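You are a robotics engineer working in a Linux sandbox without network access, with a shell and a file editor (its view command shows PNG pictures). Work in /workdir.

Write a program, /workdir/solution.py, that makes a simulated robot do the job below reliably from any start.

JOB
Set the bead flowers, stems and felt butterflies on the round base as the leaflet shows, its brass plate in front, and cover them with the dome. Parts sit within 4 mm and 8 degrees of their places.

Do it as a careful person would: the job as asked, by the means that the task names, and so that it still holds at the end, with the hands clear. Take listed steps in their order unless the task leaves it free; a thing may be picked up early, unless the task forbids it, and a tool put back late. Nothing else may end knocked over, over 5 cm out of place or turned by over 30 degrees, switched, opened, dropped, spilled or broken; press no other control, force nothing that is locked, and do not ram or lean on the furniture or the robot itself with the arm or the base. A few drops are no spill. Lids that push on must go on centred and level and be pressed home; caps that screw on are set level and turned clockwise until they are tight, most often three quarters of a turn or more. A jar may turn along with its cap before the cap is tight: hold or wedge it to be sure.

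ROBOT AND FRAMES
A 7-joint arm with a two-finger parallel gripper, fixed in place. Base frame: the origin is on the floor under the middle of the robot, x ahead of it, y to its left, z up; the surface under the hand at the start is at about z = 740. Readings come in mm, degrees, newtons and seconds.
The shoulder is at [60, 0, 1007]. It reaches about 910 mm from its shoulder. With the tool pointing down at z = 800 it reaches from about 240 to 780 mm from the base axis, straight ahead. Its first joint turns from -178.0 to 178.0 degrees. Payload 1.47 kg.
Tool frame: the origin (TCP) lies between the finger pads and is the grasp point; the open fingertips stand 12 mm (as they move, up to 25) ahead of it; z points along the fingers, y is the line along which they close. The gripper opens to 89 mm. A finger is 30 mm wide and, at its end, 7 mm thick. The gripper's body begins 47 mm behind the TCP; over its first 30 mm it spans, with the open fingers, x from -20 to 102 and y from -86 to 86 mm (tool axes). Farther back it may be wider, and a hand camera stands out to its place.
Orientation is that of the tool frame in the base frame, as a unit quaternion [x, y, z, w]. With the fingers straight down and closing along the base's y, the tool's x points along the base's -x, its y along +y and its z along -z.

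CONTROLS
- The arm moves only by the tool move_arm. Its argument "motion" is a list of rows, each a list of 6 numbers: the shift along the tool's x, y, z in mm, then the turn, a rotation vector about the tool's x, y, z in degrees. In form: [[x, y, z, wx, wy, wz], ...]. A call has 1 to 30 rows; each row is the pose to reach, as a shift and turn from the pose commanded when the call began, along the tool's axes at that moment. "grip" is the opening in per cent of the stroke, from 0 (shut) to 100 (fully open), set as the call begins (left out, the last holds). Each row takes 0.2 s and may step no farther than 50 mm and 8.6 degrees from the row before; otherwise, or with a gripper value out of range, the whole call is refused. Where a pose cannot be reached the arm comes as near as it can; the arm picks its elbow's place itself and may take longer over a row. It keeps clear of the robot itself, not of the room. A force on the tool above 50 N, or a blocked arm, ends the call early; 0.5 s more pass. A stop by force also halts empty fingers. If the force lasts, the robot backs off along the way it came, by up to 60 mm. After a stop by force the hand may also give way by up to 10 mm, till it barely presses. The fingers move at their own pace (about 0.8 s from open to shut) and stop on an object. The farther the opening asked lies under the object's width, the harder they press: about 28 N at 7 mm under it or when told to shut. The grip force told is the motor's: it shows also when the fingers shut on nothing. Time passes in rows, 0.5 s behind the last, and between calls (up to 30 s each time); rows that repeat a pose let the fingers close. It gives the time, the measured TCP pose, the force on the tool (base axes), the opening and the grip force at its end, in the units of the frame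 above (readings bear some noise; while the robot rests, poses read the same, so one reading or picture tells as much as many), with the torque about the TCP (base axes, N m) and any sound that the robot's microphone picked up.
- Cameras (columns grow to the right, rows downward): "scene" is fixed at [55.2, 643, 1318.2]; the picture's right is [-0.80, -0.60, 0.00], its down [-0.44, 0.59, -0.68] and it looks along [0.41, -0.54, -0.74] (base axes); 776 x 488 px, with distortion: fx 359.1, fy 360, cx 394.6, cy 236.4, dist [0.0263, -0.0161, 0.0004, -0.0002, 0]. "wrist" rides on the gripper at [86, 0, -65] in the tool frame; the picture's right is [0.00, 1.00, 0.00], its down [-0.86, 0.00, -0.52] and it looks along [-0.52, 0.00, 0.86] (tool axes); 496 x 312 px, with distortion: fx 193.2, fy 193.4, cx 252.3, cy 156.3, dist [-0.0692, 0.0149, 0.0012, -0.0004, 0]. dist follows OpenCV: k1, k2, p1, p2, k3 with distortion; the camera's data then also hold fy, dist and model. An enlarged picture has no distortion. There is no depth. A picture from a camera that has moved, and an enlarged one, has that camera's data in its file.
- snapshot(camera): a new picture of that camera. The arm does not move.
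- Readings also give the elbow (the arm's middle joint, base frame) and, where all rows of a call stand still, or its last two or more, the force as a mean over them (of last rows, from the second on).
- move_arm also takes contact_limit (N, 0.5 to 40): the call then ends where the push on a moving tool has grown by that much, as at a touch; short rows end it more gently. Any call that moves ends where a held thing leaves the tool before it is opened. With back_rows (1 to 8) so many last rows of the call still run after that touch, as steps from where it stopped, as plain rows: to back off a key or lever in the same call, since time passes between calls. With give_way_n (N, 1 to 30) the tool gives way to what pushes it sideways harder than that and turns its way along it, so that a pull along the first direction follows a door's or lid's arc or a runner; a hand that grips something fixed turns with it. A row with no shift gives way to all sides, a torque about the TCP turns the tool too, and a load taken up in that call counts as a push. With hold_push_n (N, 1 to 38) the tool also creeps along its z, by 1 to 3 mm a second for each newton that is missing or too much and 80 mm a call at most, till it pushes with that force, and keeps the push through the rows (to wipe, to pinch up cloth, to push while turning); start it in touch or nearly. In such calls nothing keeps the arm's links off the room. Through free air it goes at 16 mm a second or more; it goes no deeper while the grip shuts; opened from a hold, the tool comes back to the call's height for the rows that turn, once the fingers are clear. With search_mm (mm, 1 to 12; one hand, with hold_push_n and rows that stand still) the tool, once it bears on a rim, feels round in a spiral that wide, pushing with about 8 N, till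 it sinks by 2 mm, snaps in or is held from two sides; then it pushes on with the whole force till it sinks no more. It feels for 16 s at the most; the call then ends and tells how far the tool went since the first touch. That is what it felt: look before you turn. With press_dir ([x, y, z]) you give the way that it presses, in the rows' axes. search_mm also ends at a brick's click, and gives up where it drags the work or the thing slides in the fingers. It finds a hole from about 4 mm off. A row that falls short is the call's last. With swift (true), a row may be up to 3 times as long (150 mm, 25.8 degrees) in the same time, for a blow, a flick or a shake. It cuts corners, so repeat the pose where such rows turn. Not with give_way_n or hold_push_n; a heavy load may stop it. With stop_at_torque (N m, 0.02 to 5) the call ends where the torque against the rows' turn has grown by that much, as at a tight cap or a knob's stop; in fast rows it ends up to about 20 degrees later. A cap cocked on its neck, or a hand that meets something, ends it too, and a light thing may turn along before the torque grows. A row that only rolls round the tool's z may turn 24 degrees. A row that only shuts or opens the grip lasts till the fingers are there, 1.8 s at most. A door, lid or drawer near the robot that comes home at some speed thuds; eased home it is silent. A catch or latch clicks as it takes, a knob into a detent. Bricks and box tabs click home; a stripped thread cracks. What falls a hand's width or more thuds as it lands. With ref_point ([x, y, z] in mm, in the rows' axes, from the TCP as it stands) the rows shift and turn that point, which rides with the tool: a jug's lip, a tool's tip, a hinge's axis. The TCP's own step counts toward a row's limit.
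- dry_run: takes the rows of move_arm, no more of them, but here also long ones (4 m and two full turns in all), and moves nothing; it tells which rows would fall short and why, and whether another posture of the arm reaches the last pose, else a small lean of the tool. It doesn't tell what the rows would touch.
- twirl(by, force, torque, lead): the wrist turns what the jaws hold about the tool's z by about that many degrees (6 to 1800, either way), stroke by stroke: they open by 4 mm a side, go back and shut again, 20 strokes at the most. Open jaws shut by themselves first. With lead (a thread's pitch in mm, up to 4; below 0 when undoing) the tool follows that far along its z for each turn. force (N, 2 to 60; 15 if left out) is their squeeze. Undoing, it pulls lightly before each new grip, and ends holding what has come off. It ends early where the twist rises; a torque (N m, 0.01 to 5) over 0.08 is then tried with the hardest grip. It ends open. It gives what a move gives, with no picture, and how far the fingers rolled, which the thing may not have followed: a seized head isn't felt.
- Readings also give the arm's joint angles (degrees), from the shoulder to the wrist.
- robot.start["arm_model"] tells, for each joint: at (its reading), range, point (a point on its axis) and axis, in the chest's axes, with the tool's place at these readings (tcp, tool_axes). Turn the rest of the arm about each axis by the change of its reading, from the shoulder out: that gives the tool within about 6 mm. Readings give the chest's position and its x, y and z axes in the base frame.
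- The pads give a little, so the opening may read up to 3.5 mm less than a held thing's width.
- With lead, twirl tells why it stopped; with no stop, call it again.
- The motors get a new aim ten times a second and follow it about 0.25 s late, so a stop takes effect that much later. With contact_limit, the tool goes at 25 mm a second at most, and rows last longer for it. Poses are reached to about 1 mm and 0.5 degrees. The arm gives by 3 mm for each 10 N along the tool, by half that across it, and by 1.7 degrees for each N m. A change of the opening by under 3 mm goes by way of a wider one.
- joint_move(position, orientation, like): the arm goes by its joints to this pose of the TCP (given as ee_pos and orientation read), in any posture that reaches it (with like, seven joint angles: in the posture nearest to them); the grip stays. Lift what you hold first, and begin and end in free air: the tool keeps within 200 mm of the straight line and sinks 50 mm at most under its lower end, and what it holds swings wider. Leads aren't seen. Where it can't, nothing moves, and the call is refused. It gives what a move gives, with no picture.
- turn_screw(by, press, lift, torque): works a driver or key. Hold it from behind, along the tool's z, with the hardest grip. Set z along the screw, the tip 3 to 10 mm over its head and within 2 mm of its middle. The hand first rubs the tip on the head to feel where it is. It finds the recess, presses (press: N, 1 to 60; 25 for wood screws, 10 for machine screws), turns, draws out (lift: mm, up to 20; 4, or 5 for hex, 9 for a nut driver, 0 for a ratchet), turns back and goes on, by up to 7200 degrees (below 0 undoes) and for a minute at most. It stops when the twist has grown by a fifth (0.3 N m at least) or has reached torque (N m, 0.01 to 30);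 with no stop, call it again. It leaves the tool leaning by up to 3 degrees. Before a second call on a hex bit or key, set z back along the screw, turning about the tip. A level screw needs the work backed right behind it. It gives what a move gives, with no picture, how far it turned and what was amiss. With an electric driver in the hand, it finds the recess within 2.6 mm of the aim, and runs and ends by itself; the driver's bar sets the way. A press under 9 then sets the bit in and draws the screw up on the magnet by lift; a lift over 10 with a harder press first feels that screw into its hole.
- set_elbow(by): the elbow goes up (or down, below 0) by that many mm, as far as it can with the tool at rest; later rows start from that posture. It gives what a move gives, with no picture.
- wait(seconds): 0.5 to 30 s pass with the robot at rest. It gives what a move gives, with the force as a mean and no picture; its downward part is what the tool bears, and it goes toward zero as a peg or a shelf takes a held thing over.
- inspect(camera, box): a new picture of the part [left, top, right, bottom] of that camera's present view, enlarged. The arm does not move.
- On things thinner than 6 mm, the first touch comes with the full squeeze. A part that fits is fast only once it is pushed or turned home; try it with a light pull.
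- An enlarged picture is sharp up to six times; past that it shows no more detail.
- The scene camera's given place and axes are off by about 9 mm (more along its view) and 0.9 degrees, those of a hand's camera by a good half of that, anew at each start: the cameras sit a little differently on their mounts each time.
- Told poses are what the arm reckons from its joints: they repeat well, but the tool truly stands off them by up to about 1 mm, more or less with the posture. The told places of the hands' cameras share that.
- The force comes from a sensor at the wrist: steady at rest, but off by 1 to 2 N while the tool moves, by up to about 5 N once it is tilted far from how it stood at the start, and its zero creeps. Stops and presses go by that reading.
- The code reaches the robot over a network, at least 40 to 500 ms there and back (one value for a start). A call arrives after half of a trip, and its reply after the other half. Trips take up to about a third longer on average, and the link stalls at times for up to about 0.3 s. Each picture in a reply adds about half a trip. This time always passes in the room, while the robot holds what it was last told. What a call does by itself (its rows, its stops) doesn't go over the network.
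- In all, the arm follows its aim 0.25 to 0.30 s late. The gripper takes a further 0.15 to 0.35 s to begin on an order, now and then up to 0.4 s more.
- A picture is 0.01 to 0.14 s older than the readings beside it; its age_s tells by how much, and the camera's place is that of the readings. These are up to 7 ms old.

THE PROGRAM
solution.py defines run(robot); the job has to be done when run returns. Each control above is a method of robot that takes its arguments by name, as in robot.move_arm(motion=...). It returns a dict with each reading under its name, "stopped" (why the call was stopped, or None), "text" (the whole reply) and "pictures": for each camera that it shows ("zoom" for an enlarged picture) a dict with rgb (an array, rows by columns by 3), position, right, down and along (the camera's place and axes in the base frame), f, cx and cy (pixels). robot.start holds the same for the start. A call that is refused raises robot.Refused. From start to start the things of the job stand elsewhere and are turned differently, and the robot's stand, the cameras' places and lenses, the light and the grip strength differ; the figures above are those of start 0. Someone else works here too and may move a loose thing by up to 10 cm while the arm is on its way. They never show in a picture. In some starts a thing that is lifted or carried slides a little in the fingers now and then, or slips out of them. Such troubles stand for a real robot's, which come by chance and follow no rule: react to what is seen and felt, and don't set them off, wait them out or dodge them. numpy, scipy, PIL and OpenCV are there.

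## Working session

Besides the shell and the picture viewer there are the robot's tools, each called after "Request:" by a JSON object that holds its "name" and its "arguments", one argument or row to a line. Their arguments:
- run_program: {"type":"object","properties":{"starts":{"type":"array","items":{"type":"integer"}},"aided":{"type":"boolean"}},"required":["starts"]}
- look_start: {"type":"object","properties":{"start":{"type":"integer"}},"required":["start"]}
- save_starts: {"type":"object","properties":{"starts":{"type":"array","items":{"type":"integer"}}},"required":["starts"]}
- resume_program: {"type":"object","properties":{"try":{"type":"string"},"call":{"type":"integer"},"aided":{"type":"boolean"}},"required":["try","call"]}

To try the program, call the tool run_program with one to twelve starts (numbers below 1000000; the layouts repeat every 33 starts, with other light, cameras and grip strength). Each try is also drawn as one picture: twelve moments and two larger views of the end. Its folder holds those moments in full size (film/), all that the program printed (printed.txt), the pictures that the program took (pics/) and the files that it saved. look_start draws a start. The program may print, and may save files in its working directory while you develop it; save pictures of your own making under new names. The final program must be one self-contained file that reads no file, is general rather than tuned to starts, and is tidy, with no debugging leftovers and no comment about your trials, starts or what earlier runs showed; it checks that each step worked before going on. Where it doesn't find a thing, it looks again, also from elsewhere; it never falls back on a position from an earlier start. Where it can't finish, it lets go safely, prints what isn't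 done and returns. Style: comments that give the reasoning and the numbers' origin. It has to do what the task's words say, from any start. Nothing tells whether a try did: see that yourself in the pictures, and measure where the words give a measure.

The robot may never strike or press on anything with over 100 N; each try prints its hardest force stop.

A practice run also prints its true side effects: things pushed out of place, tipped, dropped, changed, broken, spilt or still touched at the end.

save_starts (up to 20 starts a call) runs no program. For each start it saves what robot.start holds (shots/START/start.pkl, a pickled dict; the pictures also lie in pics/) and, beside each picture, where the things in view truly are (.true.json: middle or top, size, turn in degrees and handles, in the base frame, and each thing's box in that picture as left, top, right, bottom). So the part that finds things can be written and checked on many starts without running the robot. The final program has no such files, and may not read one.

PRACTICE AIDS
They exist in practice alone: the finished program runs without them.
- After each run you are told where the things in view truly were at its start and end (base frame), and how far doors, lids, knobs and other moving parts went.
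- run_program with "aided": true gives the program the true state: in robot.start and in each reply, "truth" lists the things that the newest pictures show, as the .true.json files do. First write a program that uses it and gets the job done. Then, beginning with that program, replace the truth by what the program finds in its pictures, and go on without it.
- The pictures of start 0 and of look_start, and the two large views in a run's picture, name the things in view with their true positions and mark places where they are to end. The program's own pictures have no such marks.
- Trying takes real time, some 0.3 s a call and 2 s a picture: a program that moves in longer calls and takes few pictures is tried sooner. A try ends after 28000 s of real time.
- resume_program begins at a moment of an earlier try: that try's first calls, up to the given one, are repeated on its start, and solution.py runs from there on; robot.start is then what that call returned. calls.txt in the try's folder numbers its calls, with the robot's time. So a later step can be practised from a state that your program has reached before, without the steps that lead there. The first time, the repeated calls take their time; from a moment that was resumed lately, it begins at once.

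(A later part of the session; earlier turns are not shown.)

```bash
cd /workdir && cat src/p3d_room.py src/p4a_grips.py
```

```text
# ---------------------------------------------------------------------------------- clearance

def hand_boxes(opening):
    """The hand's half at y > 0 as boxes (low corner, high corner) in the tool frame.

    The task gives the fingers and the first 30 mm of the body; the rest is read off the scene's pictures.
    """
    tip, side = fingertip(opening), opening / 2
    return np.array([[(-15, side, tip - 20), (15, side + 8, tip)],
                     [(-15, side, tip - 42), (15, side + 17, tip - 20)],
                     [(-19, side - 6, -47), (19, side + 35, tip - 42)],
                     [(-21, 0, -80), (21, side + 42, -46)],
                     [(21, 0, -85), (105, 20, -44)],
                     [(-45, 0, -100), (60, 58, -80)],
                     [(-80, 0, -290), (60, 58, -100)]])


def finger_shape(opening):
    """The fingers in the tool frame, as pieces that hide whatever else is in the picture."""
    return [piece([np.array(list(product(*box.T))) * [1, side, 1]], 'black', 0, 0, anchor=MOUNT.p, trust=0)
            for box in hand_boxes(opening)[:3] for side in (1, -1)]


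def gap(boxes, points):
    """Least distance from the points to the boxes; below 0 inside."""
    beyond = np.maximum(boxes[:, :1] - points, points - boxes[:, 1:])
    return float((np.linalg.norm(np.maximum(beyond, 0), axis=2) + np.minimum(beyond.max(2), 0)).min(initial=99))


def hand_gap(tool, opening, points):
    points = tool.inverse().at(points[np.linalg.norm(points - tool.p, axis=1) < 320])
    points[:, 1] = np.abs(points[:, 1])
    return gap(hand_boxes(opening), points)


# Shares of a box at which its face toward the fingertips is tested against the floor.
FACE = np.array(list(product(np.linspace(0, 1, 5), (0, 1), [1])))

# In the board's frame, measured in pictures. The leaflet is 420 mm wide, stands 178 mm behind the middle and up
# to 100 mm aside, and leans back by 30 degrees. The pegs hold a butterfly's mouth 14 mm over the felt.
LEAFLET = np.array([(x, 172 + .55 * z, z) for x in range(-320, 321, 20) for z in range(0, 261, 20)], float)
PEGS = np.array([(x, y, z) for x, y in ((-175, 105), (-230, 0), (-290, 105)) for z in (5, 12, 19, 25)], float)
PEG_HEIGHT, RACK_HEIGHT, BOARD_THICKNESS = 14., 16., 10.


class Room:
    """Tells how far the hand, and what it holds, stays from the other things as they were last seen."""

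    def __init__(self, board, base, others):
        self.from_board, self.base, self.felt = board.inverse(), base, base.p[2] - (BASE_Z - BOARD_Z)
        self.points = np.concatenate([board.at(LEAFLET), board.at(PEGS)]
                                     + [part.pose.at(part.body) for part in others if part.pose])

    def on_table(self, points):
        """Tells the points over the board or the table round it, short of the leaflet."""
        x, y, _ = np.moveaxis(self.from_board.at(points), -1, 0)
        return (np.abs(x) < 520) & (-290 < y) & (y < 190)

    def floor(self, points):
        """Height of what lies under the points: the base's platform or ledge, a rack, the table or the felt."""
        radius = np.linalg.norm((points - self.base.p)[:, :2], axis=1)
        x, y, _ = self.from_board.at(points).T
        rack = (np.abs(y + 95) < 12.5) & ((np.abs(x + 205) < 67.5) | (np.abs(x - 215) < 77.5))
        places = [radius < 87, radius < 102, rack, (np.abs(x) > 372) | (np.abs(y) > 167)]
        heights = [self.base.p[2], self.base.p[2] - LEDGE_DROP, self.felt + RACK_HEIGHT, self.felt - BOARD_THICKNESS]
        return np.select(places, heights, self.felt)

    def headroom(self, points):
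        return float((points[:, 2] - self.floor(points)).min())

    def sunk(self, part, pose):
        """How far the part would reach into the floor. Racks and edges are left out, since a pin may be in or by them."""
        points = pose.at(part.body)
        lowest = points[points[:, 2].argmin()]
        in_hole = part.has_pin and any(norm((lowest - self.base.at(hole))[:2]) < 8 for hole in HOLES.values())
        return self.floor(lowest + ring(16)).min() - HOLE_DEPTH * (in_hole and pose.tilt < 25) - lowest[2]

    def bears(self, spot):
        """Whether something that stands up from the felt lies close under the spot."""
        around = spot + np.r_[ring(10), ring(25)]
        tops = np.r_[self.points, np.c_[around[:, :2], self.floor(around)]]
        below = spot[2] - tops[:, 2]
        return bool(((np.linalg.norm((tops - spot)[:, :2], axis=1) < 26) & (0 < below) & (below < 25)
                     & (tops[:, 2] > self.felt + 5)).any())

    def open_round(self, spot):
        """How far from the spot, up to 100 mm, nothing stands and the floor stays level."""
        level = self.floor(spot[None])[0]
        uneven = [radius for radius in range(10, 100, 10) if (self.floor(spot + ring(radius, n=48)) != level).any()]
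        return min(np.linalg.norm((self.points - spot)[:, :2], axis=1).min(), *uneven, 100)

    def hand_headroom(self, tool, opening):
        boxes = hand_boxes(opening)
        half = (boxes[:, :1] + FACE * (boxes[:, 1:] - boxes[:, :1])).reshape(-1, 3)
        return self.headroom(tool.at(np.r_[half, half * [1, -1, 1]]))

    def hand_gap(self, tool, opening):
        return hand_gap(tool, opening, self.points)

    def part_gap(self, part, pose):
        return gap(part.boxes, pose.inverse().at(self.points[np.linalg.norm(self.points - pose.p, axis=1) < 230]))

    def hides(self, eye, point):
        """Whether something stands in the line of sight, other than right by the point."""
        sight = unit(eye - point)
        along = (self.points - point) @ sight
        aside = np.linalg.norm(np.cross(self.points - point, sight), axis=1)
        return bool(((along > 10) & (along < norm(eye - point)) & (aside < 12)).any())

    def price(self, tool, opening, rise, shut=None, short=0.):
        """Price of working at a pose that the hand comes down to from rise mm above; infinite if it cannot.

        The fingers shut there to the width shut, and the hand may stay short mm above the pose.
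        """
        if not (reachable(tool) and reachable(tool.shifted(rise * UP))):
            return np.inf
        lacking = max(.8 - self.hand_headroom(tool, shut or opening), 0)
        if lacking > short:
            return np.inf
        least = min(self.hand_gap(tool.shifted(up * UP), opening) for up in (lacking, 20, 45, 80))
        if least < 1:
            return np.inf
        # Room to spare counts up to 15 mm. The last joint is kept off its ends, and the hand is kept
        # from pointing along the forearm, where the wrist has to swing round.
        return (12 / min(least, 15) + lacking / 5 + max(abs(posture(tool)[1]) - 150, 0) / 30
                + 15 * max(tool.R[:, 2] @ heading(outward(tool.p)) - .45, 0))


# ---------------------------------------------------------------------------------- grips

# Where the pads touch a part (its own frame), how wide it is there, how far the fingertips reach past that
# point, where on the pad's width it lies, the lean that suits best, and the turns about the part's axis in
# which it can be held so (None: any). The fingers come in 16 mm wider than the part.
Hold = namedtuple('Hold', 'point width depth offset lean spins')
MARGIN = 16.


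def holds_of(part):
    """The first is the one by which the part is set; the others only serve to stand a fallen butterfly up."""
    if part.kind == 'butterfly':
        # By the fore wings' tips, near the pads' front edge so that they pass the long stem; the lean lets the
        # camera see the socket from behind. Then by the hind wings' tips, along either wing, and by the socket.
        return [Hold(vec(0, 19.5, 32), 61.5, 7.5, -7, 22, (90, 270)), Hold(vec(0, -13, 30.5), 50.5, 5, 0, 0, (90, 270)),
                *(Hold(vec(x, .4, 29), 46.8, 9, 0, 0, (0, 180)) for x in (22.5, -22.5)),
                Hold(5.5 * UP, 13.6, 4, 0, 0, (0, 90, 180, 270))]
    # At a lean, a flower's head leaves its pin in view.
    return [{'flower': Hold(22.5 * UP, 30.8, 4.7, 0, 12, None), 'stem': Hold(part.spot, 13.4, 5, 0, 0, None),
             'dome': Hold(151 * UP, 28, 8, 0, 0, None)}[part.kind]]


# A grip: its price so far, the hold, the tool's pose in the part's frame, and the tool's lean against the part.
Grip = namedtuple('Grip', 'price hold tool lean')
# Leaning back, the hand has room down to -60 degrees; leaning forward, its camera soon meets the floor.
LEANS = np.arange(-60, 37, 6)


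def grips_of(part, pose):
    """The grips with a level closing line for a part at that pose, the most ordinary first."""
    found, standing = [], pose.tilt < 15
    for hold in holds_of(part):
        level = bearing(pose.R[2]) if 15 < pose.tilt < 165 else -pose.yaw
        for spin in hold.spins or level + np.arange(0, 360, 15):
            axes = pose.R @ tool_axes(spin)
            if abs(axes[2, 1]) > .3:
                continue
            # Near the pad's corner a part can be reached at a slant, though it lies on the floor.
            pads = [(hold.offset, hold.depth), (6, hold.depth), (-6, hold.depth), (10.5, 3), (-10.5, 3)]
            for lean, (offset, depth) in product(hold.lean % 6 * standing + LEANS, pads[:1 if standing else 5]):
                own = wrap(lean - tool_lean(axes))
                turn = tool_axes(spin, own)
                tool = Pose(hold.point - turn @ vec(offset, 0, fingertip(hold.width) - depth), turn)
                price = abs(lean - hold.lean * standing) / 30 + abs(offset - hold.offset) / 8 + 5 * abs(axes[2, 1])
                found.append(Grip(price + 3 * (standing and hold.spins is not None and spin != 90), hold, tool, own))
    return sorted(found, key=first)


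def laid(part, tool, held):
    """(degrees amiss, axes): how the held part comes nearest to its best stance by a change of the hand's lean.

    A butterfly and the dome stand; a pin would topple, so it is laid on its side.
    """
    wanted, options = FALLEN[part.kind][0][0] * part.has_pin if FALLEN[part.kind] else 0, []
    for lean in np.arange(-60, 31, 2):
        pose = Pose(tool.p, tool_axes(tool_yaw(tool.R), lean)) @ held
        options.append((abs(pose.tilt - wanted), pose))
    amiss, pose = min(options, key=first)
    return amiss, rz(pose.yaw) if pose.tilt < 20 and not part.has_pin else pose.R
```

```bash
cd /workdir && sed -n 1,440p src/p4b_job.py
```

```text
# ---------------------------------------------------------------------------------- the job

TRIES = 7  # for each part
DEAREST = 14  # the price of a grip that leaves the hand about 1 mm of room


def overhead(point, yaw, lean=0.):
    """A pose from which all is seen and nothing touched: the fingertips pass 20 mm over the leaflet."""
    return drawn_in(Pose(vec(point[:2], 1050), tool_axes(yaw, lean)))


class Job:
    def __init__(self, robot):
        self.robot, self.arm = robot, Arm(robot)
        self.parts = leaflet_parts()
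        self.base = self.board = None
        self.load = self.hold = self.held = None  # the part in the fingers, by which hold, and its pose in the tool frame
        self.skew = np.zeros(3)  # what has to be added to that pose as a single picture gives it

    # ------------------------------------------------------------------------------ finding the base and the board

    def base_guesses(self, views):
        """Places of brown discs within reach, those first that several views agree on."""
        discs = [found for view in views for found in brown_discs(view) if 300 < norm(found[1][:2]) < 850]
        return sorted((point for _, point in ranked(discs)),
                      key=lambda point: -sum(score for score, other in discs if norm(other - point) < 70))

    def find_base(self):
        """Goes over the likeliest discs until one has the base's holes; else turns about and looks anew."""
        arm, tried = self.arm, []
        views = [View(picture) for picture in self.robot.start['pictures'].values()]
        arm.move(arm.pose.raised_to(max(arm.pose.p[2], 1050)), opening=OPEN)
        for azimuth in (45, 0, -45, 90, -90, None):
            for guess in [point for point in self.base_guesses(views) if all(norm(point - p) > 70 for p in tried)][:2]:
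                tried.append(guess)
                arm.unfold(overhead(guess - 30 * heading(outward(guess)), outward(guess) - 45, -10))
                for _, point in brown_discs(arm.snapshot())[:2]:
                    match = match_holes(arm.zoom(point, 100), point, 25)
                    if match:
                        self.base = match[0]
                        return
            if azimuth is not None:
                arm.unfold(overhead(SHOULDER + 450 * heading(azimuth), azimuth - 45))
                views = [arm.snapshot()]
        raise Trouble('the base is nowhere to be seen')

    def calibrate(self):
        """Sees the holes from five sides, all of them above the dome's knob, and corrects the camera's mount."""
        arm, sightings = self.arm, []
        for roll, lean, height, back in ((-145, 20, 150, 100), (-75, -20, 160, -20), (140, -10, 170, 0),
                                         (70, 15, 160, 60), (0, 0, 160, -40)):
            yaw = outward(self.base.p) - 180 - roll
            arm.move(drawn_in(Pose(self.base.p + height * UP - back * heading(yaw), tool_axes(yaw, lean))))
            view = arm.zoom(self.base.p, 85)
            match = match_holes(view, self.base.p, 25)
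            if match:
                self.base = match[0]
                sightings += [(view, name, view.project(point)) for name, point in match[1].items()]
        if len(sightings) < 15:
            raise Trouble("the base's holes cannot be made out")
        mount_error, base, misfit = calibrate(sightings, self.base)
        print('cal', mount_error.round(2), base.p.round(2), round(base.yaw, 2), round(misfit, 3))  # DEV
        if misfit > .3:
            raise Trouble('the views of the base do not agree')
        arm.mount_error, self.base = mount_error, base

    def balance_white(self):
        """The felt round the base is grey; the less red part of what lies there leaves out wood and parts."""
        view = self.arm.snapshot()
        colours = view.sample(view.smooth, view.project(self.base.at(ring(125, -30, 120)))[None])[0] + 1
        redness = colours[:, 0] / colours[:, 2]
        grey = np.median(colours[(redness <= np.percentile(redness, 70)) & (colours.min(1) > 15)], axis=0)
        self.arm.gains = self.arm.gains * grey.mean() / grey

    def find_board(self):
        out = outward(self.base.p)
        self.arm.move(overhead(self.base.p + 20 * heading(out), out + 180, -8), opening=2)
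        self.balance_white()
        view = self.arm.snapshot()
        board = find_board(view, self.base)
        if not board or support(FELT, board, view) < .35:
            raise Trouble('the board cannot be made out')
        self.board = board

    def base_marks(self):
        """The base's exact marks, which are the free holes and the flowers that are set, and the parts that hide them."""
        marks, to_base = [], self.base.inverse()
        for part in self.parts:
            if part.done and part.kind == 'flower':
                marks += placed(part.shape[:1], to_base @ self.place_of(part), 1)
            elif part.done:
                marks += placed(part.shape, to_base @ part.pose, 0)
            elif part.has_pin:
                marks += placed(HOLE, Pose(HOLES[part.name], UPRIGHT), 1)
        return marks

    def screens(self):
        """The fingers and the loose parts, which may hide the base's marks too, in the base's frame."""
        arm, to_base = self.arm, self.base.inverse()
        screens = placed(finger_shape(arm.opening), to_base @ arm.pose, 0)
        for part in self.parts:
            if part.pose and not part.done:
                screens += placed(part.shape, to_base @ (arm.pose @ self.held if part is self.load else part.pose), 0)
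        return screens

    def move_base(self, pose):
        """Takes the base's new pose; what is set on it has gone along."""
        for part in self.parts:
            if part.done:
                part.pose = pose @ self.base.inverse() @ part.pose
        self.base = pose

    def track_base(self, moved=False):
        """Follows the base by a few mm, looking from where the hand is, and tells the support of its marks.

        With few marks in view a fit wanders by a mm or two. So unless the base is known to have moved,
        the new pose is taken only if it matches clearly better.
        """
        view, slack = self.arm.zoom(self.base.p, 95), 4 if moved else 2
        marks = self.base_marks() + self.screens()
        pose = fit(RIM + PLATE + marks, self.base, [view], (slack, slack, 0, 0, 0, slack), 2 * slack)
        before, after = support(marks, self.base, view), support(marks, pose, view)
        print('base', round(before, 2), round(after, 2), (pose.p - self.base.p).round(1), round(wrap(pose.yaw - self.base.yaw), 1))  # DEV
        if after > max(before + .1 * (not moved), SEEN):
            self.move_base(pose)
        return max(before, after)

    def refind_base(self):
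        """Finds a base that may have been moved from above: its rim gives the middle, its marks the turn."""
        for roll in (0, 60, -60):
            self.look_down(self.base.p, outward(self.base.p) + 180 + roll, -15)
            found = []
            for point in [self.base.p] + [point for _, point in brown_discs(self.arm.snapshot())[:2]]:
                view, marks = self.arm.zoom(point, 125), PLATE + self.base_marks()
                rim = fit([RIM[0]._replace(trust=1)], Pose(vec(point[:2], self.base.p[2]), UPRIGHT), [view],
                          (15, 15, 0, 0, 0, 0), 16)
                found += [best_shift(marks, Pose(rim.p, rz(yaw)), view, 6) for yaw in range(0, 360, 2)]
                found.append((support(marks, self.base, view) + .1, self.base))
            score, pose = max(found, key=first)
            print('refind', round(score, 2), pose.p.round(1), round(pose.yaw), pose is self.base)  # DEV
            if score > SEEN:
                moved = pose is not self.base
                self.move_base(pose)
                if self.track_base(moved) > SEEN:
                    return
        raise Trouble('the base is not seen')

    def base_stayed(self):
        """Tells whether the base is seen where it was; if not, it is found anew."""
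        stayed = self.track_base() > SEEN
        if not stayed:
            self.refind_base()
        return stayed

    # ------------------------------------------------------------------------------ moving about

    def room(self, without=None):
        return Room(self.board, self.base, [part for part in self.parts if part not in (without, self.load)])

    def clearance(self, room, tool, opening):
        gaps = [room.hand_gap(tool, opening), room.hand_headroom(tool, opening)]
        if self.load:
            pose = tool @ self.held
            gaps += [room.part_gap(self.load, pose), room.headroom(pose.at(self.load.body))]
        return min(gaps)

    def travel(self, goal, opening=None):
        """Up, across and down; across at the least height that leaves 15 mm to everything.

        A load rises only on the way, so that it would not fall far.
        """
        arm, room = self.arm, self.room()
        widths = (opening or arm.opening, arm.opening)

        def least(poses):
            return min(self.clearance(room, pose, width) for pose in poses for width in widths)

        def clear(start, end, wanted):
            return all(least([pose]) > wanted for rows in arm.way(start, end, 100, 50) for pose in rows)

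        if norm(goal.p - arm.pose.p) < 120 and clear(arm.pose, goal, np.clip(least([arm.pose, goal]) - 1, 2, 15)):
            return arm.move(goal, opening=opening)
        for height in np.arange(arm.pose.p[2] if self.load else max(arm.pose.p[2], goal.p[2]), 1150, 6 if self.load else 12):
            start, end = drawn_in(arm.pose.raised_to(height)), drawn_in(goal.raised_to(max(height, goal.p[2])))
            if clear(start, end, 15):
                break
        else:
            raise Trouble('there is no clear way')
        for stop in (start, end, goal):
            if not arm.near(stop, 1):
                arm.move(stop, opening=opening if stop is end else None)
        if opening and abs(opening - arm.opening) > 3:
            arm.grip(opening)

    def look_down(self, point, yaw, lean, opening=None):
        """Goes high over the point; higher still with a load that hangs far down."""
        pose, room = overhead(point, yaw, lean), self.room()
        while self.clearance(room, pose, OPEN) < 15 and pose.p[2] < 1130:
            pose = drawn_in(pose.shifted(10 * UP))
        self.travel(pose, opening)

    def rolling(self, tool):
        """A small price on turning the wrist from where it is."""
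        return abs(posture(tool)[1] - self.arm.roll) / 400

    # ------------------------------------------------------------------------------ finding the parts

    def close_up(self, part, pose, margin):
        """Enlarged picture of the part at that pose, with margin mm all round."""
        points = pose.at(part.points)
        sight = unit(points.mean(0) - (self.arm.pose @ MOUNT).p)
        middle = (points.min(0) + points.max(0)) / 2
        return self.arm.zoom(middle, np.linalg.norm(np.cross(points - middle, sight), axis=1).max() + margin)

    def taken(self, part, pose):
        """Whether another part is known to be there, of which this is only a likeness."""
        middle = pose.at(np.outer([.6, 1], part.spot))
        # The glass is seen through, and butterflies, which may lie on one another, differ clearly in colour.
        others = [other for other in self.parts if other not in (part, self.load) and other.pose
                  and other.kind != 'dome' and not other.kind == part.kind == 'butterfly']
        return any(gap(other.boxes, other.pose.inverse().at(middle)) < 1 for other in others)

    def scans(self):
        """Yields sets of enlarged pictures of the board and the table round it, each set from another place above."""
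        for x, turn in ((0, 0), (-220, 25), (220, -25), (0, 70), (0, -70)):
            # Shut fingers hide the least.
            self.look_down(self.board.at([x, 55, 0]), self.board.yaw + 270 + turn, 0, 2)
            columns = (-250, 0, 250) if x == 0 else (.3 * x, 1.5 * x)
            yield [self.arm.zoom(self.board.at([u, v, z]), 130) for u in columns for v, z in ((-80, 30), (80, 60))]

    def survey(self):
        """Learns where all parts stand, so that the hand can keep clear of them."""
        for views in self.scans():
            room = self.room()
            found = [(score, pose, part) for part in self.parts if not part.pose
                     for score, pose in search(part, views, self.board.p, 520, room)]
            # The surest first: a weaker find in the same place is a likeness in colour only.
            for score, pose, part in ranked(found):
                if score > 1.3 * SEEN and not part.pose and not self.taken(part, pose):
                    part.pose = pose
                    print('survey', part, round(score, 2), pose.p.round(1), round(pose.tilt))  # DEV
            if all(part.pose for part in self.parts):
                return

    def vantages(self, part, opening):
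        """Two poses round the part, from which the camera sees it below the fingertips.

        They are some 70 degrees apart; more for a flower, whose round head tells its tilt only from opposite sides.
        """
        apart = 130 if part.kind == 'flower' else 70
        room, others, spot, options = self.room(), self.room(part), part.pose.at(part.spot), []
        for yaw, lean in product(range(0, 360, 15), (0, 20)):
            axes = tool_axes(yaw, lean)
            for rise in (55, 85, 120, 170, 230):
                tool = Pose(spot - axes @ vec(50 - .45 * rise, 0, rise), axes)
                if reachable(tool) and self.clearance(room, tool, opening) > 18:
                    price = others.price(tool, opening, 0) + rise / 60 + lean / 40 + self.rolling(tool)
                    options.append((price + 4 * others.hides((tool @ MOUNT).p, spot), yaw, tool))
                    break
        if not options:
            raise Trouble(f'{part} is out of reach')
        _, yaw, one = min(options, key=first)
        _, _, other = min(options, key=lambda option: option[0] + abs(abs(wrap(option[1] - yaw)) - apart) / 25)
        return one, other

    def examine(self, part):
        """Measures the part from two sides. Returns the two views, or None if it is not about where it was."""
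        opening, pose, views, poses = holds_of(part)[0].width + MARGIN, part.pose, [], []
        for vantage in self.vantages(part, opening):
            self.travel(vantage, opening)
            view = self.close_up(part, pose, 22)
            score, seen = part.settle(part.align(pose, view, 15, range(-18, 19, 6))[1], view)
            if score < 2 * SEEN and not views:
                found = search(part, [view], pose.at(part.spot), 90, self.room(part))
                score, seen = ranked([(score + .1, seen)] + [one for one in found if not self.taken(part, one[1])])[0]
                if norm(seen.p - pose.p) > 25 and score > SEEN:
                    print('elsewhere', part, round(score, 2), seen.p.round(1), round(seen.tilt))  # DEV
                    part.pose = seen
                    return None
            if part.support(seen, view) < .8 * SEEN:
                print('unseen', part, round(score, 2))  # DEV
                part.pose = None
                return None
            pose = seen
            views.append(view)
            poses.append(seen)
        marks = part.points[::25] if part.kind == 'butterfly' else np.outer([.3, 1], part.spot)
        pose = triangulate(marks, poses, views)
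        pose = part.fit(pose, views, 3, 4)
        if part.kind == 'flower' or part.kind != 'dome' and min(part.support(pose, view) for view in views) < 2 * SEEN:
            pose = rethink(part, pose, views, self.room())
        scores = [part.support(pose, view) for view in views]
        print('examine', part, np.round(scores, 2), pose.p.round(1), round(pose.tilt, 1), round(pose.yaw, 1))  # DEV
        part.pose = pose if np.mean(scores) > 1.2 * SEEN and min(scores) > .8 * SEEN else None
        return views if part.pose else None

    def locate(self, part):
        """Examines the part where it was last seen, and else wherever the scans seem to show it."""
        def candidates():
            yield part.pose
            tried = []
            for views in self.scans():
                found = [pose for score, pose in search(part, views, self.board.p, 560, self.room(part))
                         if score > .8 * SEEN and not self.taken(part, pose)]
                for pose in found[:4]:
                    if all(norm(pose.at(part.spot) - spot) > 15 for spot in tried):
                        tried.append(pose.at(part.spot))
                        print('candidate', part, pose.p.round(1), round(pose.tilt))  # DEV
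                        yield pose

        for part.pose in candidates():
            for _ in range(3):
                views = part.pose and reachable_at_all(part.pose.p) and self.examine(part)
                if views:
                    return views
            part.pose = None
        part.tries += 3
        raise Trouble(f'{part} is nowhere to be seen')

    # ------------------------------------------------------------------------------ planning

    def place_of(self, part, spin=0.):
        """The part's pose in the finished display; spin turns the parts that are round."""
        if part.kind == 'dome':
            origin = -LEDGE_DROP * UP
        elif part.kind == 'butterfly':
            origin, spin = HOLES[part.stem.name] + (STEM_LENGTHS[part.stem.name] - HOLE_DEPTH - SOCKET_DEPTH) * UP, 0
        else:
            origin = HOLES[part.name] - HOLE_DEPTH * UP
        return self.base @ Pose(origin, rz(spin))

    def best_place(self, part, held, room):
        """(price, spin) of the best turn in which the part, so held, can be set."""
        width, options = holds_of(part)[0].width, []
        for spin in range(0, 1 if part.kind == 'butterfly' else 360, 15):
            tool = self.place_of(part, spin) @ held.inverse()
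            # A pin that is let go half way into its hole drops home.
            price = room.price(tool, width + 10, 125 if part.kind == 'dome' else 40, width, 8 * part.has_pin)
            options.append((price + self.rolling(tool), spin))
        return min(options, key=first)

    def taking(self, part, pose, grip, room):
        """Price of taking the part at that pose with that grip."""
        tool, width = pose @ grip.tool, grip.hold.width
        price = room.price(tool, width + MARGIN, 30, width, 1 * (pose.tilt < 15))
        if price == np.inf or part.kind == 'butterfly' and hand_gap(grip.tool, width + 3, part.body) < 0:
            return np.inf
        again = sum(norm(tool.p - old.p) < 25 and norm(rotvec(tool.R.T @ old.R)) < 25 for old in part.failed)
        return price + self.rolling(tool) + 2 * again

    def best_grip(self, part, pose, room):
        """(price, grip) of the grip that best suits both the taking and the setting."""
        best, hold = (np.inf, None), holds_of(part)[0]
        # Leaning further back, the part would hide from the camera what it goes into, and a flower its pin too.
        least = -1 if part.kind == 'flower' else -24
        grips = [(grip.price + abs(grip.lean - hold.lean) / 20, grip) for grip in grips_of(part, pose)
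                 if grip.hold.width == hold.width and least <= grip.lean <= 48 and (part.has_pin or pose.tilt < 15)]
        for price, grip in sorted(grips, key=first):
            # Taking and setting cost at least 0.8 each.
            if price + 1.6 < best[0]:
                price += self.taking(part, pose, grip, room)
                if price + .8 < best[0]:
                    best = min(best, (price + self.best_place(part, grip.tool.inverse(), room)[0], grip), key=first)
        return best

    def rescue_grip(self, part, room):
        """The best grip, if any, to fetch a part that cannot be set from how it lies, and to put it down better."""
        best = (np.inf, None)
        for grip in grips_of(part, part.pose):
            if grip.price < best[0]:
                price = grip.price + self.taking(part, part.pose, grip, room)
                if price < best[0]:
                    amiss = laid(part, part.pose @ grip.tool, grip.tool.inverse())[0]
                    best = min(best, (price + amiss / 6, grip), key=first)
        return best[1]

    def pushes(self, part, room):
        """Shifts that take a lying part toward open ground within easy reach, on a free way; the best first."""
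        found, body, middle = [], part.pose.at(part.body), part.pose.at(.85 * part.spot)
        gap_now, headroom_now = min(room.part_gap(part, part.pose), 3), min(room.headroom(body), 0)
        # It may go off the base, but not off the board, nor toward the table's edge 40 mm in front of that.
        lowest, foremost = min(room.felt, body[:, 2].min() - 4), min(room.from_board.at(middle)[1], -140)
        for way in ring(1, n=24):
            options = []
            for length in range(10, 111, 10):
                end = middle + length * way
                if (room.floor(end[None])[0] < lowest or room.from_board.at(end)[1] < foremost - 1
                        or room.part_gap(part, part.pose.shifted(length * way)) < gap_now - 1
                        or room.headroom(body + length * way) < headroom_now - 1):
                    break
                options.append((room.open_round(end) - max(norm(end[:2]) - 680, 0) - length / 10, length * way))
            found += ranked(options[3:])[:1] + options[2:3]
        return [shift for _, shift in ranked(found)]

    def pusher(self, part, shift, room):
        """(price, pose) of the best pose from which the shut fingers push the part by that shift."""
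        body, way, best = part.pose.at(part.body), unit(shift), (np.inf, None)
        for lean, turn in product((0, -15, 15, -30, 30, -45), range(0, 360, 30)):
            axes = tool_axes(bearing(way) + turn, lean)
            # They go for the part's middle of weight, broadside if they can, and low enough to meet a lying stem.
            tip = vec(part.pose.at(.85 * part.spot)[:2], body[:, 2].min() + 3 + 15 * abs(axes[2, 0]))
            tool = Pose(tip - fingertip(0) * axes[:, 2], axes)
            while hand_gap(tool, 0, body) < 3:
                tool = tool.shifted(-3 * way)
            price = abs(lean) / 30 + abs(axes[:, 0] @ way) + self.rolling(tool)
            for share in (0, 1, .33, .67):
                if price < best[0]:
                    price += room.price(tool.shifted(share * shift), 0, 30, short=2) / 4
            best = min(best, (price, tool), key=first)
        return best

    def free_place(self):
        """A pose on open felt for the held part, from which it can be taken again."""
        part, room = self.load, self.room()
        axes = laid(part, self.arm.pose, self.held)[1]
        spots = [vec(self.board.at([x, y, 0])[:2], room.felt) for x in range(-300, 301, 30) for y in range(-120, 121, 30)]
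        spots = [(room.open_round(spot), spot) for spot in spots if room.floor(spot[None])[0] == room.felt]
        options = []
        for (free, spot), yaw in product(ranked(spots)[:8], range(0, 360, 30)):
            turn = rz(yaw) @ axes
            middle = turn @ (part.body.min(0) + part.body.max(0)) / 2
            pose = Pose(spot - vec(middle[:2], (part.body @ turn[2]).min()), turn)
            price = room.price(pose @ self.held.inverse(), self.hold.width + 10, 30, self.hold.width, 6)
            if room.part_gap(part, pose) > 8 and room.headroom(pose.at(part.body)) > -1:
                options.append((price + 100 / max(free, 1), pose))
        options = [option for option in sorted(options, key=first)[:16] if option[0] < np.inf]
        if not options:
            raise Trouble(f'there is no free place for {part}')
        return min(options, key=lambda option: option[0] + min(self.best_grip(part, option[1], room)[0], 20))[1]

    # ------------------------------------------------------------------------------ taking a part

    def fit_held(self, part, pose, view):
        """The pose that one view gives for a part between the pads, where it is free to slide and to nod."""
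        frame = Pose(pose.at(self.hold.point), rz(tool_yaw(view.tool.R)))
        pitch = .3 if part.kind == 'dome' else 3
        return fit(part.shape, pose, [view], (.5, .7, 1.5, pitch / 2, pitch, 2 * (part.kind == 'butterfly')), 3, frame)
```

```bash
cd /workdir && sed -n 441,877p src/p4b_job.py
```

```text
    def measure_held(self, view=None):
        """Updates the held part's pose in the tool frame, and tells by how many mm its origin has moved."""
        part, before = self.load, self.held
        if abs(self.arm.opening - self.hold.width) > 5:
            raise Trouble(f'{part} has slipped')
        view = view or self.close_up(part, self.arm.pose @ before, 14)
        expected = view.tool @ before.shifted(-self.skew)
        pivot, slides, guesses = expected.at(self.hold.point), np.arange(13.)[:, None] * -UP, []
        shifts = view.project(pivot + slides) - view.project(pivot)
        for nod in [0] if part.kind == 'dome' else range(-60, 61, 3):
            pose = expected.turned(rot(nod * view.tool.R[:, 1]), pivot)
            # It takes a clearly better match to believe in a slide or a nod.
            scores = supports(part.shape, pose, view, shifts) + .015 * slides[:, 2] - .015 * abs(nod) ** .7
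            guesses.append((scores.max(), pose.shifted(slides[scores.argmax()])))
        pose = self.fit_held(part, max(guesses, key=first)[1], view)
        score = support(part.shape, pose, view)
        print('held', part, round(score, 2), 'moved', ((pose.p - expected.p) @ rz(tool_yaw(view.tool.R))).round(2), 'rot', (rotvec(pose.R @ expected.R.T) @ rz(tool_yaw(view.tool.R))).round(1))  # DEV
        if score < .8 * SEEN:
            raise Trouble(f'{part} is not seen in the fingers')
        if part.kind == 'flower' and support([part.shape[0]._replace(trust=0), part.shape[1]], pose, view) < SEEN / 2:
            raise Trouble(f'the pin of {part} does not point down')
        self.held = (view.tool.inverse() @ pose).shifted(self.skew)
        return norm(self.held.p - before.p)

    def take_hold(self, part, grip, views):
        """Brings the open fingers round the part, looks at it once more from there, and shuts them."""
        arm, self.hold, room = self.arm, grip.hold, self.room(part)

        def aim():
            tool = part.pose @ grip.tool
            return tool.shifted(max(.8 - room.hand_headroom(tool, self.hold.width), 0) * UP)

        tool = aim()
        part.failed.append(tool)
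        print('grip', part, self.hold.width, 'yaw', round(tool_yaw(tool.R)), 'lean', round(tool_lean(tool.R)), 'own', round(grip.lean), (grip.tool.inverse().at(self.hold.point)).round(1))  # DEV
        rise = part.pose.at(part.body)[:, 2].max() - part.pose.at(self.hold.point)[2] + 18
        self.travel(tool.shifted(rise * UP), self.hold.width + MARGIN)
        if arm.go(tool, speed=25, contact_limit=4) and not arm.near(tool, 2.5):
            raise Trouble(f'the fingers met something beside {part}')
        beside, before = self.close_up(part, part.pose, 8), part.pose
        part.pose = part.fit(before, views + [beside], 2, 1, 3)
        print('beside', part, round(part.support(part.pose, beside), 2), (part.pose.at(part.spot) - before.at(part.spot)).round(2), round(part.pose.tilt, 1))  # DEV
        if part.support(part.pose, beside) < .8 * SEEN:
            raise Trouble(f'{part} is not between the fingers')
        if not arm.near(aim(), .7):
            arm.go(aim(), speed=15, contact_limit=4)
        # One view tells distance by size alone. What it makes of a butterfly's known pose is its bias, to be taken off.
        sight = unit(part.pose.at(part.spot) - beside.eye.p)
        bias = (self.fit_held(part, part.pose, beside).at(part.spot) - part.pose.at(part.spot)) @ sight
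        self.skew = -bias * sight @ beside.tool.R * (part.kind == 'butterfly')
        arm.grip(0)
        if not -5 < arm.opening - self.hold.width < 3:
            raise Trouble(f'the fingers shut to {arm.opening} mm on {part}, which is {self.hold.width} mm wide')
        self.load, self.held = part, arm.pose.inverse() @ part.pose

    def lift(self):
        """Slowly and straight up, out of the rack or off the peg."""
        self.arm.move(self.arm.pose.shifted(22 * UP), speed=25)

    def nudge(self, part, room):
        """Pushes a part into the open that lies too far out, or too near to other things, for any grip."""
        arm = self.arm
        # Pushing it back would only undo the last push.
        for shift in [shift for shift in self.pushes(part, room) if part.kind != 'dome' and unit(shift) @ part.pushed > -.5]:
            price, tool = self.pusher(part, shift, room)
            if price < np.inf:
                break
        else:
            part.pushed = np.zeros(3)
            raise Trouble(f'the hand has no room to take {part}')
        part.pushed = unit(shift)
        print('nudge', part, shift.round(), round(price, 1), round(tool_yaw(tool.R)), round(tool_lean(tool.R)))  # DEV
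        tool = tool.shifted(max(1.5 - room.hand_headroom(tool, 0), 0) * UP)
        self.travel(tool.shifted(45 * UP), 0.1)
        if not arm.go(tool, speed=25, contact_limit=3):
            arm.go(tool.shifted(shift), speed=20, contact_limit=3)
            part.pose = part.pose.shifted(vec((arm.pose.p - tool.p)[:2], 0))
            arm.move(arm.pose.shifted(-3 * unit(shift)))
        arm.move(arm.pose.shifted(45 * UP), speed=40)

    def pick(self, part):
        """Takes the part so that it can be set; one that lies badly is first put down in a better way."""
        for _ in range(6):
            views, room = self.locate(part), self.room(part)
            price, grip = self.best_grip(part, part.pose, room)
            print('plan', part, round(price, 2))  # DEV
            if price > DEAREST:
                grip = self.rescue_grip(part, room)
            if not grip:
                self.nudge(part, room)
                continue
            self.take_hold(part, grip, views)
            self.lift()
            if price <= DEAREST:
                return
            self.put_down()
        raise Trouble(f'{part} cannot be taken so that it can be set')

    # ------------------------------------------------------------------------------ setting a part

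    def bring(self, pose, **options):
        """Moves the held part to the pose; returns why it did not get there, or None."""
        stopped = self.arm.go(pose @ self.held.inverse(), **options)
        if self.arm.opening < self.hold.width - 5:
            raise Trouble(f'{self.load} has slipped')
        return stopped

    def let_go(self):
        """Opens and rises straight. A first small opening keeps a stem from tipping as the pads spring back."""
        arm, part, width = self.arm, self.load, self.arm.opening
        part.pose = arm.pose @ self.held
        self.load = self.held = None
        arm.grip(width + 3.5)
        arm.grip(width + 10)
        arm.move(arm.pose.shifted(25 * UP), speed=40)

    def put_down(self):
        """Puts the held part on open felt."""
        pose = self.free_place()
        print('put down', self.load, pose.p.round(), round(pose.tilt))  # DEV
        self.travel(pose.shifted(25 * UP) @ self.held.inverse())
        self.bring(pose.shifted(-2 * UP), speed=10, contact_limit=2)
        self.let_go()

    def see_hole(self, name, view):
        """Shifts the base's pose so that the hole lies where the view shows it; tells whether it is there."""
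        expected = self.base.at(HOLES[name])
        points, score = hole_map(view, expected, 9)
        score *= np.linalg.norm(points - expected, axis=-1) < 3.5
        if score.max() < .15:
            return False
        shift = hole_centre(view, points[np.unravel_index(score.argmax(), score.shape)]) - expected
        print('hole', name, round(float(score.max()), 2), shift.round(2))  # DEV
        self.move_base(self.base.shifted(shift))
        return True

    def measure_stem(self, stem, views):
        """A stem has play in its hole, so its lean is fitted, about the middle of the part in the hole."""
        place = self.place_of(stem)
        pose = stem.pose if norm(stem.pose.p - place.p) < 2 else place
        stem.pose = fit(stem.shape_at(pose), pose, views, (.5, .5, .3, 3, 3, 0), 4, Pose(place.p + 8 * UP, UPRIGHT))
        print('stem', stem, round(stem.support(stem.pose, views[-1]), 2), (stem.pose.at(stem.spot) - place.at(stem.spot)).round(2))  # DEV
        if stem.support(stem.pose, views[-1]) < .6 * SEEN:
            stem.done = False
            raise Trouble(f'{stem} is not seen in its hole')

    def enter(self, mouth):
        """Lowers the held part 5 mm past the pose mouth, and tells how far past it came.

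        It goes at 5 mm/s, since a stop takes effect 0.3 s late. A pin may push the base into line, which
        takes 3 N; a butterfly would turn in the fingers under more than that.
        """
        self.bring(mouth.shifted(3 * UP), speed=40)
        rows = [mouth.shifted(-down * UP) @ self.held.inverse() for down in np.arange(-2, 5.1)]
        self.arm.send(rows, contact_limit=6 if self.load.has_pin else 3)
        return mouth.p[2] - (self.arm.pose @ self.held).p[2]

    def seat(self, place):
        """Lowers the held part to just over its seat, or as far as the hand has room, and lets it go."""
        short = .8 - self.room().hand_headroom(place @ self.held.inverse(), self.arm.opening)
        self.bring(place.shifted(max(short, .5) * UP), speed=10, contact_limit=6)
        print('seat', self.load, ((self.arm.pose @ self.held).p - place.p).round(2), self.arm.force)  # DEV
        self.let_go()

    def hover(self, part, height):
        """Brings the held part height mm over its place, looks at it and at the base, and tells the spin chosen."""
        for _ in range(4):
            price, spin = self.best_place(part, self.held, self.room())
            if price == np.inf:
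                self.put_down()
                raise Trouble(f'the hand has no room to set {part} as it is held')
            self.travel(drawn_in(self.place_of(part, spin).shifted(height * UP) @ self.held.inverse()))
            moved = self.measure_held()
            if self.base_stayed() and moved < 4:
                return spin
        raise Trouble(f'{part} or the base does not keep still')

    def insert(self, part):
        """Sets a flower or stem in its hole, or a butterfly on its stem."""
        arm, stem = self.arm, part.stem
        spin, views = self.hover(part, 45), []
        if stem:
            views = [self.close_up(stem, stem.pose, 10)]
            self.measure_stem(stem, views)

        def mouth():
            """The part's pose as it is about to go in."""
            place = self.place_of(part, spin)
            return Pose(stem.pose.at(STEM_LENGTHS[stem.name] * UP) if stem else place.p + HOLE_DEPTH * UP, place.R)

        # A pin finds its hole from 0.7 mm off. After two misses, the aim goes round in steps of about twice that.
        for attempt, offset in enumerate([(0, 0), (0, 0), (1.2, 0), (-1.2, 0), (0, 1.2), (0, -1.2), (2.4, 0), (-2.4, 0)]):
            # High enough that the pin's foot and the hole's ring stand apart in the picture.
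            for height in (12, 9, 15) if stem else (22, 28, 18):
                self.travel(mouth().shifted(height * UP) @ self.held.inverse())
                points = np.r_[(arm.pose @ self.held).at(part.points), mouth().at(ring(8, -22 if stem else 0))]
                view = arm.zoom((points.min(0) + points.max(0)) / 2, .42 * np.ptp(points[:, 2]) + 16)
                if self.measure_held(view) < 1.5:
                    break
            if stem:
                self.measure_stem(stem, views + [view])
            elif not self.see_hole(part.name, view):
                self.refind_base()
                spin = self.hover(part, 45)
                continue
            offset = rz(tool_yaw(arm.pose.R)) @ vec(offset, 0)
            depth = self.enter(mouth().shifted(offset))
            print('enter', part, attempt, round(depth, 2), arm.force)  # DEV
            if depth > 3.5:
                return self.seat(self.place_of(part, spin).shifted(offset))
            # Rim met rim. The picture cannot tell a shift along the line of sight, but the height of the touch does.
            sight = unit(mouth().p - view.eye.p)
            shift = np.clip((depth - .6) / sight[2], -2.5, 2.5) * sight @ arm.pose.R * (attempt == 0)
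            self.skew, self.held = self.skew + shift, self.held.shifted(shift)
            arm.move(arm.pose.shifted(6 * UP))
        self.put_down()
        raise Trouble(f'{part} does not go in')

    def cover(self, dome):
        """Lowers the dome over the butterflies, which leave it 19 mm all round, onto the base's ledge."""
        arm, place = self.arm, self.place_of(dome, self.hover(dome, 135))
        self.bring(place.shifted(125 * UP))
        if self.bring(place.shifted(13 * UP), speed=25, contact_limit=3):
            raise Trouble('the dome met something on its way down')
        for _ in range(6):
            hanging = arm.torque
            self.bring(place.shifted(-3 * UP), speed=6, contact_limit=4)
            print('dome down', ((arm.pose @ self.held).p - place.p).round(1), arm.force, arm.torque - hanging)  # DEV
            if (arm.pose @ self.held).p[2] < place.p[2] + LEDGE_DROP / 3:
                return self.let_go()
            # The rim stands on the platform, 8 mm higher. The torque tells on which side, and that way it must go.
            side = unit(np.cross(UP, arm.torque - hanging))
            self.held = self.held.shifted(-3 * side @ arm.pose.R)
            self.bring(place.shifted(13 * UP), speed=15)
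        raise Trouble('the dome does not go down onto the ledge')

    # ------------------------------------------------------------------------------ checking and mending

    def misplacement(self, part, pose):
        """How far the pose is off the part's place, as a share of the job's 4 mm and 8 degrees."""
        place = self.place_of(part, pose.yaw - self.base.yaw)
        shift = pose.at(part.spot) - place.at(part.spot)
        if part.kind in ('flower', 'dome'):
            # These cannot come down so far anywhere but in their seats, so their height tells the most.
            shift[:2] /= 1.5
        return max(norm(shift) / 4, norm(rotvec(pose.R @ place.R.T)) / 8)

    def confirm(self, part):
        """Looks at a part that has been let go, and moves it upright while it leans in its seat."""
        for attempt in range(6):
            views = self.examine(part)
            if not views:
                raise Trouble(f'{part} is not seen in its place')
            self.base_stayed()
            place, off = self.place_of(part, part.pose.yaw - self.base.yaw), self.misplacement(part, part.pose)
            print('check', part, round(off, 2), (part.pose.at(part.spot) - place.at(part.spot)).round(1), rotvec(part.pose.R @ place.R.T).round(1))  # DEV
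            if part.kind in ('flower', 'dome'):
                if off > .9:
                    raise Trouble(f'{part} is not in its seat')
                break
            # A stem stands on its flat foot, or it tips over to the hole's wall, by some 4 degrees.
            if off < .6 + .06 * attempt:
                break
            seated = abs(part.pose.p[2] - place.p[2]) < 3 and norm(part.pose.p - place.p) < 9 and part.pose.tilt < 15
            grip = self.best_grip(part, part.pose, self.room(part))[1]
            if not (seated and grip):
                raise Trouble(f'{part} is not in its seat')
            if attempt == 5:
                print(f'Leaning in its seat: {part}, by {4 * off:.1f} mm')
                break
            # A butterfly takes its stem along.
            self.take_hold(part, grip, views)
            part.failed.clear()
            self.bring(place.shifted(1.5 * UP), speed=5)
            self.seat(place)
        part.done = True

    def doubtful(self):
        """The set flowers and butterflies that seem off, in pictures of the whole display from three sides."""
        dome, views = self.parts[-1], []
        for turn in (-50, 0, 50):
            yaw = self.board.yaw + 270 + turn
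            self.travel(drawn_in(Pose(self.base.p + (190 if dome.done else 150) * UP + 40 * heading(yaw), tool_axes(yaw))), OPEN)
            views.append(self.arm.zoom(self.base.p + 30 * UP, 85))
        self.base_stayed()
        found = []
        for part in self.parts:
            if part.done and part.kind in ('flower', 'butterfly'):
                others = [other for other in self.parts if other.done and other is not part]
                shape = part.shape_at(part.pose) + [one for other in others
                                                    for one in placed(other.shape, part.pose.inverse() @ other.pose, 0)]
                # A butterfly can only have tipped over with its stem, about the middle of the hole.
                pivot = Pose(self.place_of(part.stem or part).p + 8 * UP, UPRIGHT)
                pose = fit(shape, part.pose, views, (.3, .3, .3, 3, 3, 3) if part.stem else (1, 1, 1, 0, 0, 0), 6, pivot)
                scores = [support(shape, pose, view) for view in views]
                print('review', part, np.round(scores, 2), round(self.misplacement(part, pose), 2))  # DEV
                if max(scores) < SEEN or self.misplacement(part, pose) > .85:
                    found.append(part)
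        return found

    def review(self):
        """Looks whether what is set still stands. What seems off is looked at closely, for which the dome comes off."""
        parts, dome = self.doubtful(), self.parts[-1]
        if parts and dome.done:
            dome.done = False
            self.pick(dome)
            self.put_down()
        for part in parts:
            part.done = False
            self.confirm(part)

    def spanner(self, pair, turn):
        """(price, rows, opening) of a stroke that turns the base by means of this pair of flowers.

        The base is too wide to grip. The open fingers' edges push the two heads in opposite ways instead,
        like a pin spanner. The first and the last row stand 6 degrees back from the heads.
        """
        one, other = (self.place_of(flower).raised_to(self.base.p[2]).p for flower in pair)
        # A head lies half a finger's width and its own radius beside the middle of a finger's 7 mm edge.
        middle, half, beside, way = (one + other) / 2, norm(one - other) / 2, 15 + 15.2, np.sign(turn)
        opening = 2 * (np.sqrt(half ** 2 - beside ** 2) - 3.5)
        yaw = bearing(one - other) - 90 - way * np.degrees(np.arcsin(beside / half))
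        touch = Pose(middle + (fingertip(opening) + 2) * UP, tool_axes(yaw))
        # The fingers also bear down on the heads, which draws the point that the base turns about toward them.
        pivot = self.base.p + .2 * (middle - self.base.p)
        rows = [touch.turned(rz(angle), pivot) for angle in np.linspace(0, turn, int(abs(turn) / 2) + 2)]
        rows = [rows[0].turned(rz(-6 * way), middle), *rows, rows[-1], rows[-1].turned(rz(-6 * way), rows[-1].p)]
        room = Room(self.board, self.base, [part for part in self.parts if not (part.kind == 'flower' and part.done)])
        price = max(room.price(row, opening, 30) + 9 * (abs(posture(row)[1]) > 168) for row in rows)
        return price + self.rolling(rows[0]) + norm(pivot - self.base.p), rows, opening

    def turn_base(self):
        """Turns the base's plate to the board's front, in strokes so short that the heads stay on the fingers' edges."""
        arm, flowers = self.arm, [part for part in self.parts if part.kind == 'flower' and part.done]
        for _ in range(16):
            turn = wrap(self.board.yaw - self.base.yaw)
            if abs(turn) < 3:
                return
            # The flowers' play in their holes takes up the first 3 degrees.
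            stroke = np.clip(turn, -20, 20)
            options = [self.spanner(pair, stroke + 3 * np.sign(turn)) for pair in permutations(flowers, 2)]
            price, rows, opening = min(options, key=first, default=(np.inf, None, None))
            if price == np.inf:
                raise Trouble('the hand has no room to turn the base')
            self.travel(rows[0].shifted(20 * UP), opening)
            if arm.go(rows[0], speed=20, contact_limit=4):
                arm.move(arm.pose.shifted(25 * UP), speed=40)
                self.refind_base()
                continue
            arm.send(rows[1:], contact_limit=20)
            print('turned', round(stroke), arm.force)  # DEV
            arm.move(arm.pose.shifted(25 * UP), speed=40)
            self.move_base(self.base.turned(rz(stroke), self.base.p))
            self.travel(drawn_in(Pose(self.base.p + 110 * UP + 50 * heading(tool_yaw(arm.pose.R)), arm.pose.R)))
            if self.track_base(moved=True) < 2 * SEEN:
                self.refind_base()
        raise Trouble('the base does not turn')

    # ------------------------------------------------------------------------------ the whole

    def set_part(self, part):
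        if self.load not in (None, part):
            self.put_down()
        if not self.load:
            self.pick(part)
        if part.kind == 'dome':
            self.cover(part)
        else:
            self.insert(part)
        part.failed.clear()
        self.confirm(part)

    def recover(self):
        """Gets clear after a step that failed. What still hangs in the fingers, however it does, is put down."""
        arm = self.arm
        if self.load:
            arm.grip(0)
            self.hold = self.hold._replace(width=arm.opening)
            if arm.opening < 2.5:
                self.load.failed.clear()
                self.load = self.held = None
        if not self.load and arm.opening > 2.5:
            arm.grip(min(arm.opening + 6, OPEN))
        arm.go(drawn_in(arm.pose.shifted((130 if self.load is self.parts[-1] else 40) * UP)), speed=40)
        if self.load:
            self.put_down()

    def attempt(self, step, *arguments):
        """Runs a step and tells whether it worked; if not, it says why and gets clear."""
        try:
            step(*arguments)
            return True
        except Trouble as trouble:
            print('Trouble:', trouble)
        for _ in range(3):
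            try:
                self.recover()
                break
            except Trouble as trouble:
                print('Trouble in getting clear:', trouble)
        return False

    def prepare(self):
        self.find_base()
        self.calibrate()
        self.find_board()
        self.survey()

    def set_parts(self, parts):
        """Sets the parts in their order; a butterfly waits for its stem."""
        while waiting := [part for part in parts if not part.done and part.tries < TRIES
                          and (not part.stem or part.stem.done)]:
            waiting[0].tries += 1
            self.attempt(self.set_part, waiting[0])

    def work(self):
        """Returns what is not done."""
        if not (self.board or any(self.attempt(self.prepare) for _ in range(3))):
            return ['the whole display']
        self.set_parts(self.parts[:3])
        any(self.attempt(self.turn_base) for _ in range(3))
        for _ in range(5):
            self.set_parts(self.parts[:-1])
            if not all(part.done for part in self.parts[:-1]):
                break
            if self.attempt(self.review):
                self.set_parts(self.parts)
                if self.attempt(self.review) and self.parts[-1].done:
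                    break
        self.attempt(self.look_down, self.base.p, self.board.yaw + 270, -8, OPEN)
        turned_off = ["the base's plate in front"] * (abs(wrap(self.board.yaw - self.base.yaw)) > 8)
        return [str(part) for part in self.parts if not part.done] + turned_off


def run(robot):
    left = Job(robot).work()
    print('Not done: ' + ', '.join(left) if left else 'Done: all parts are set and covered.')
```

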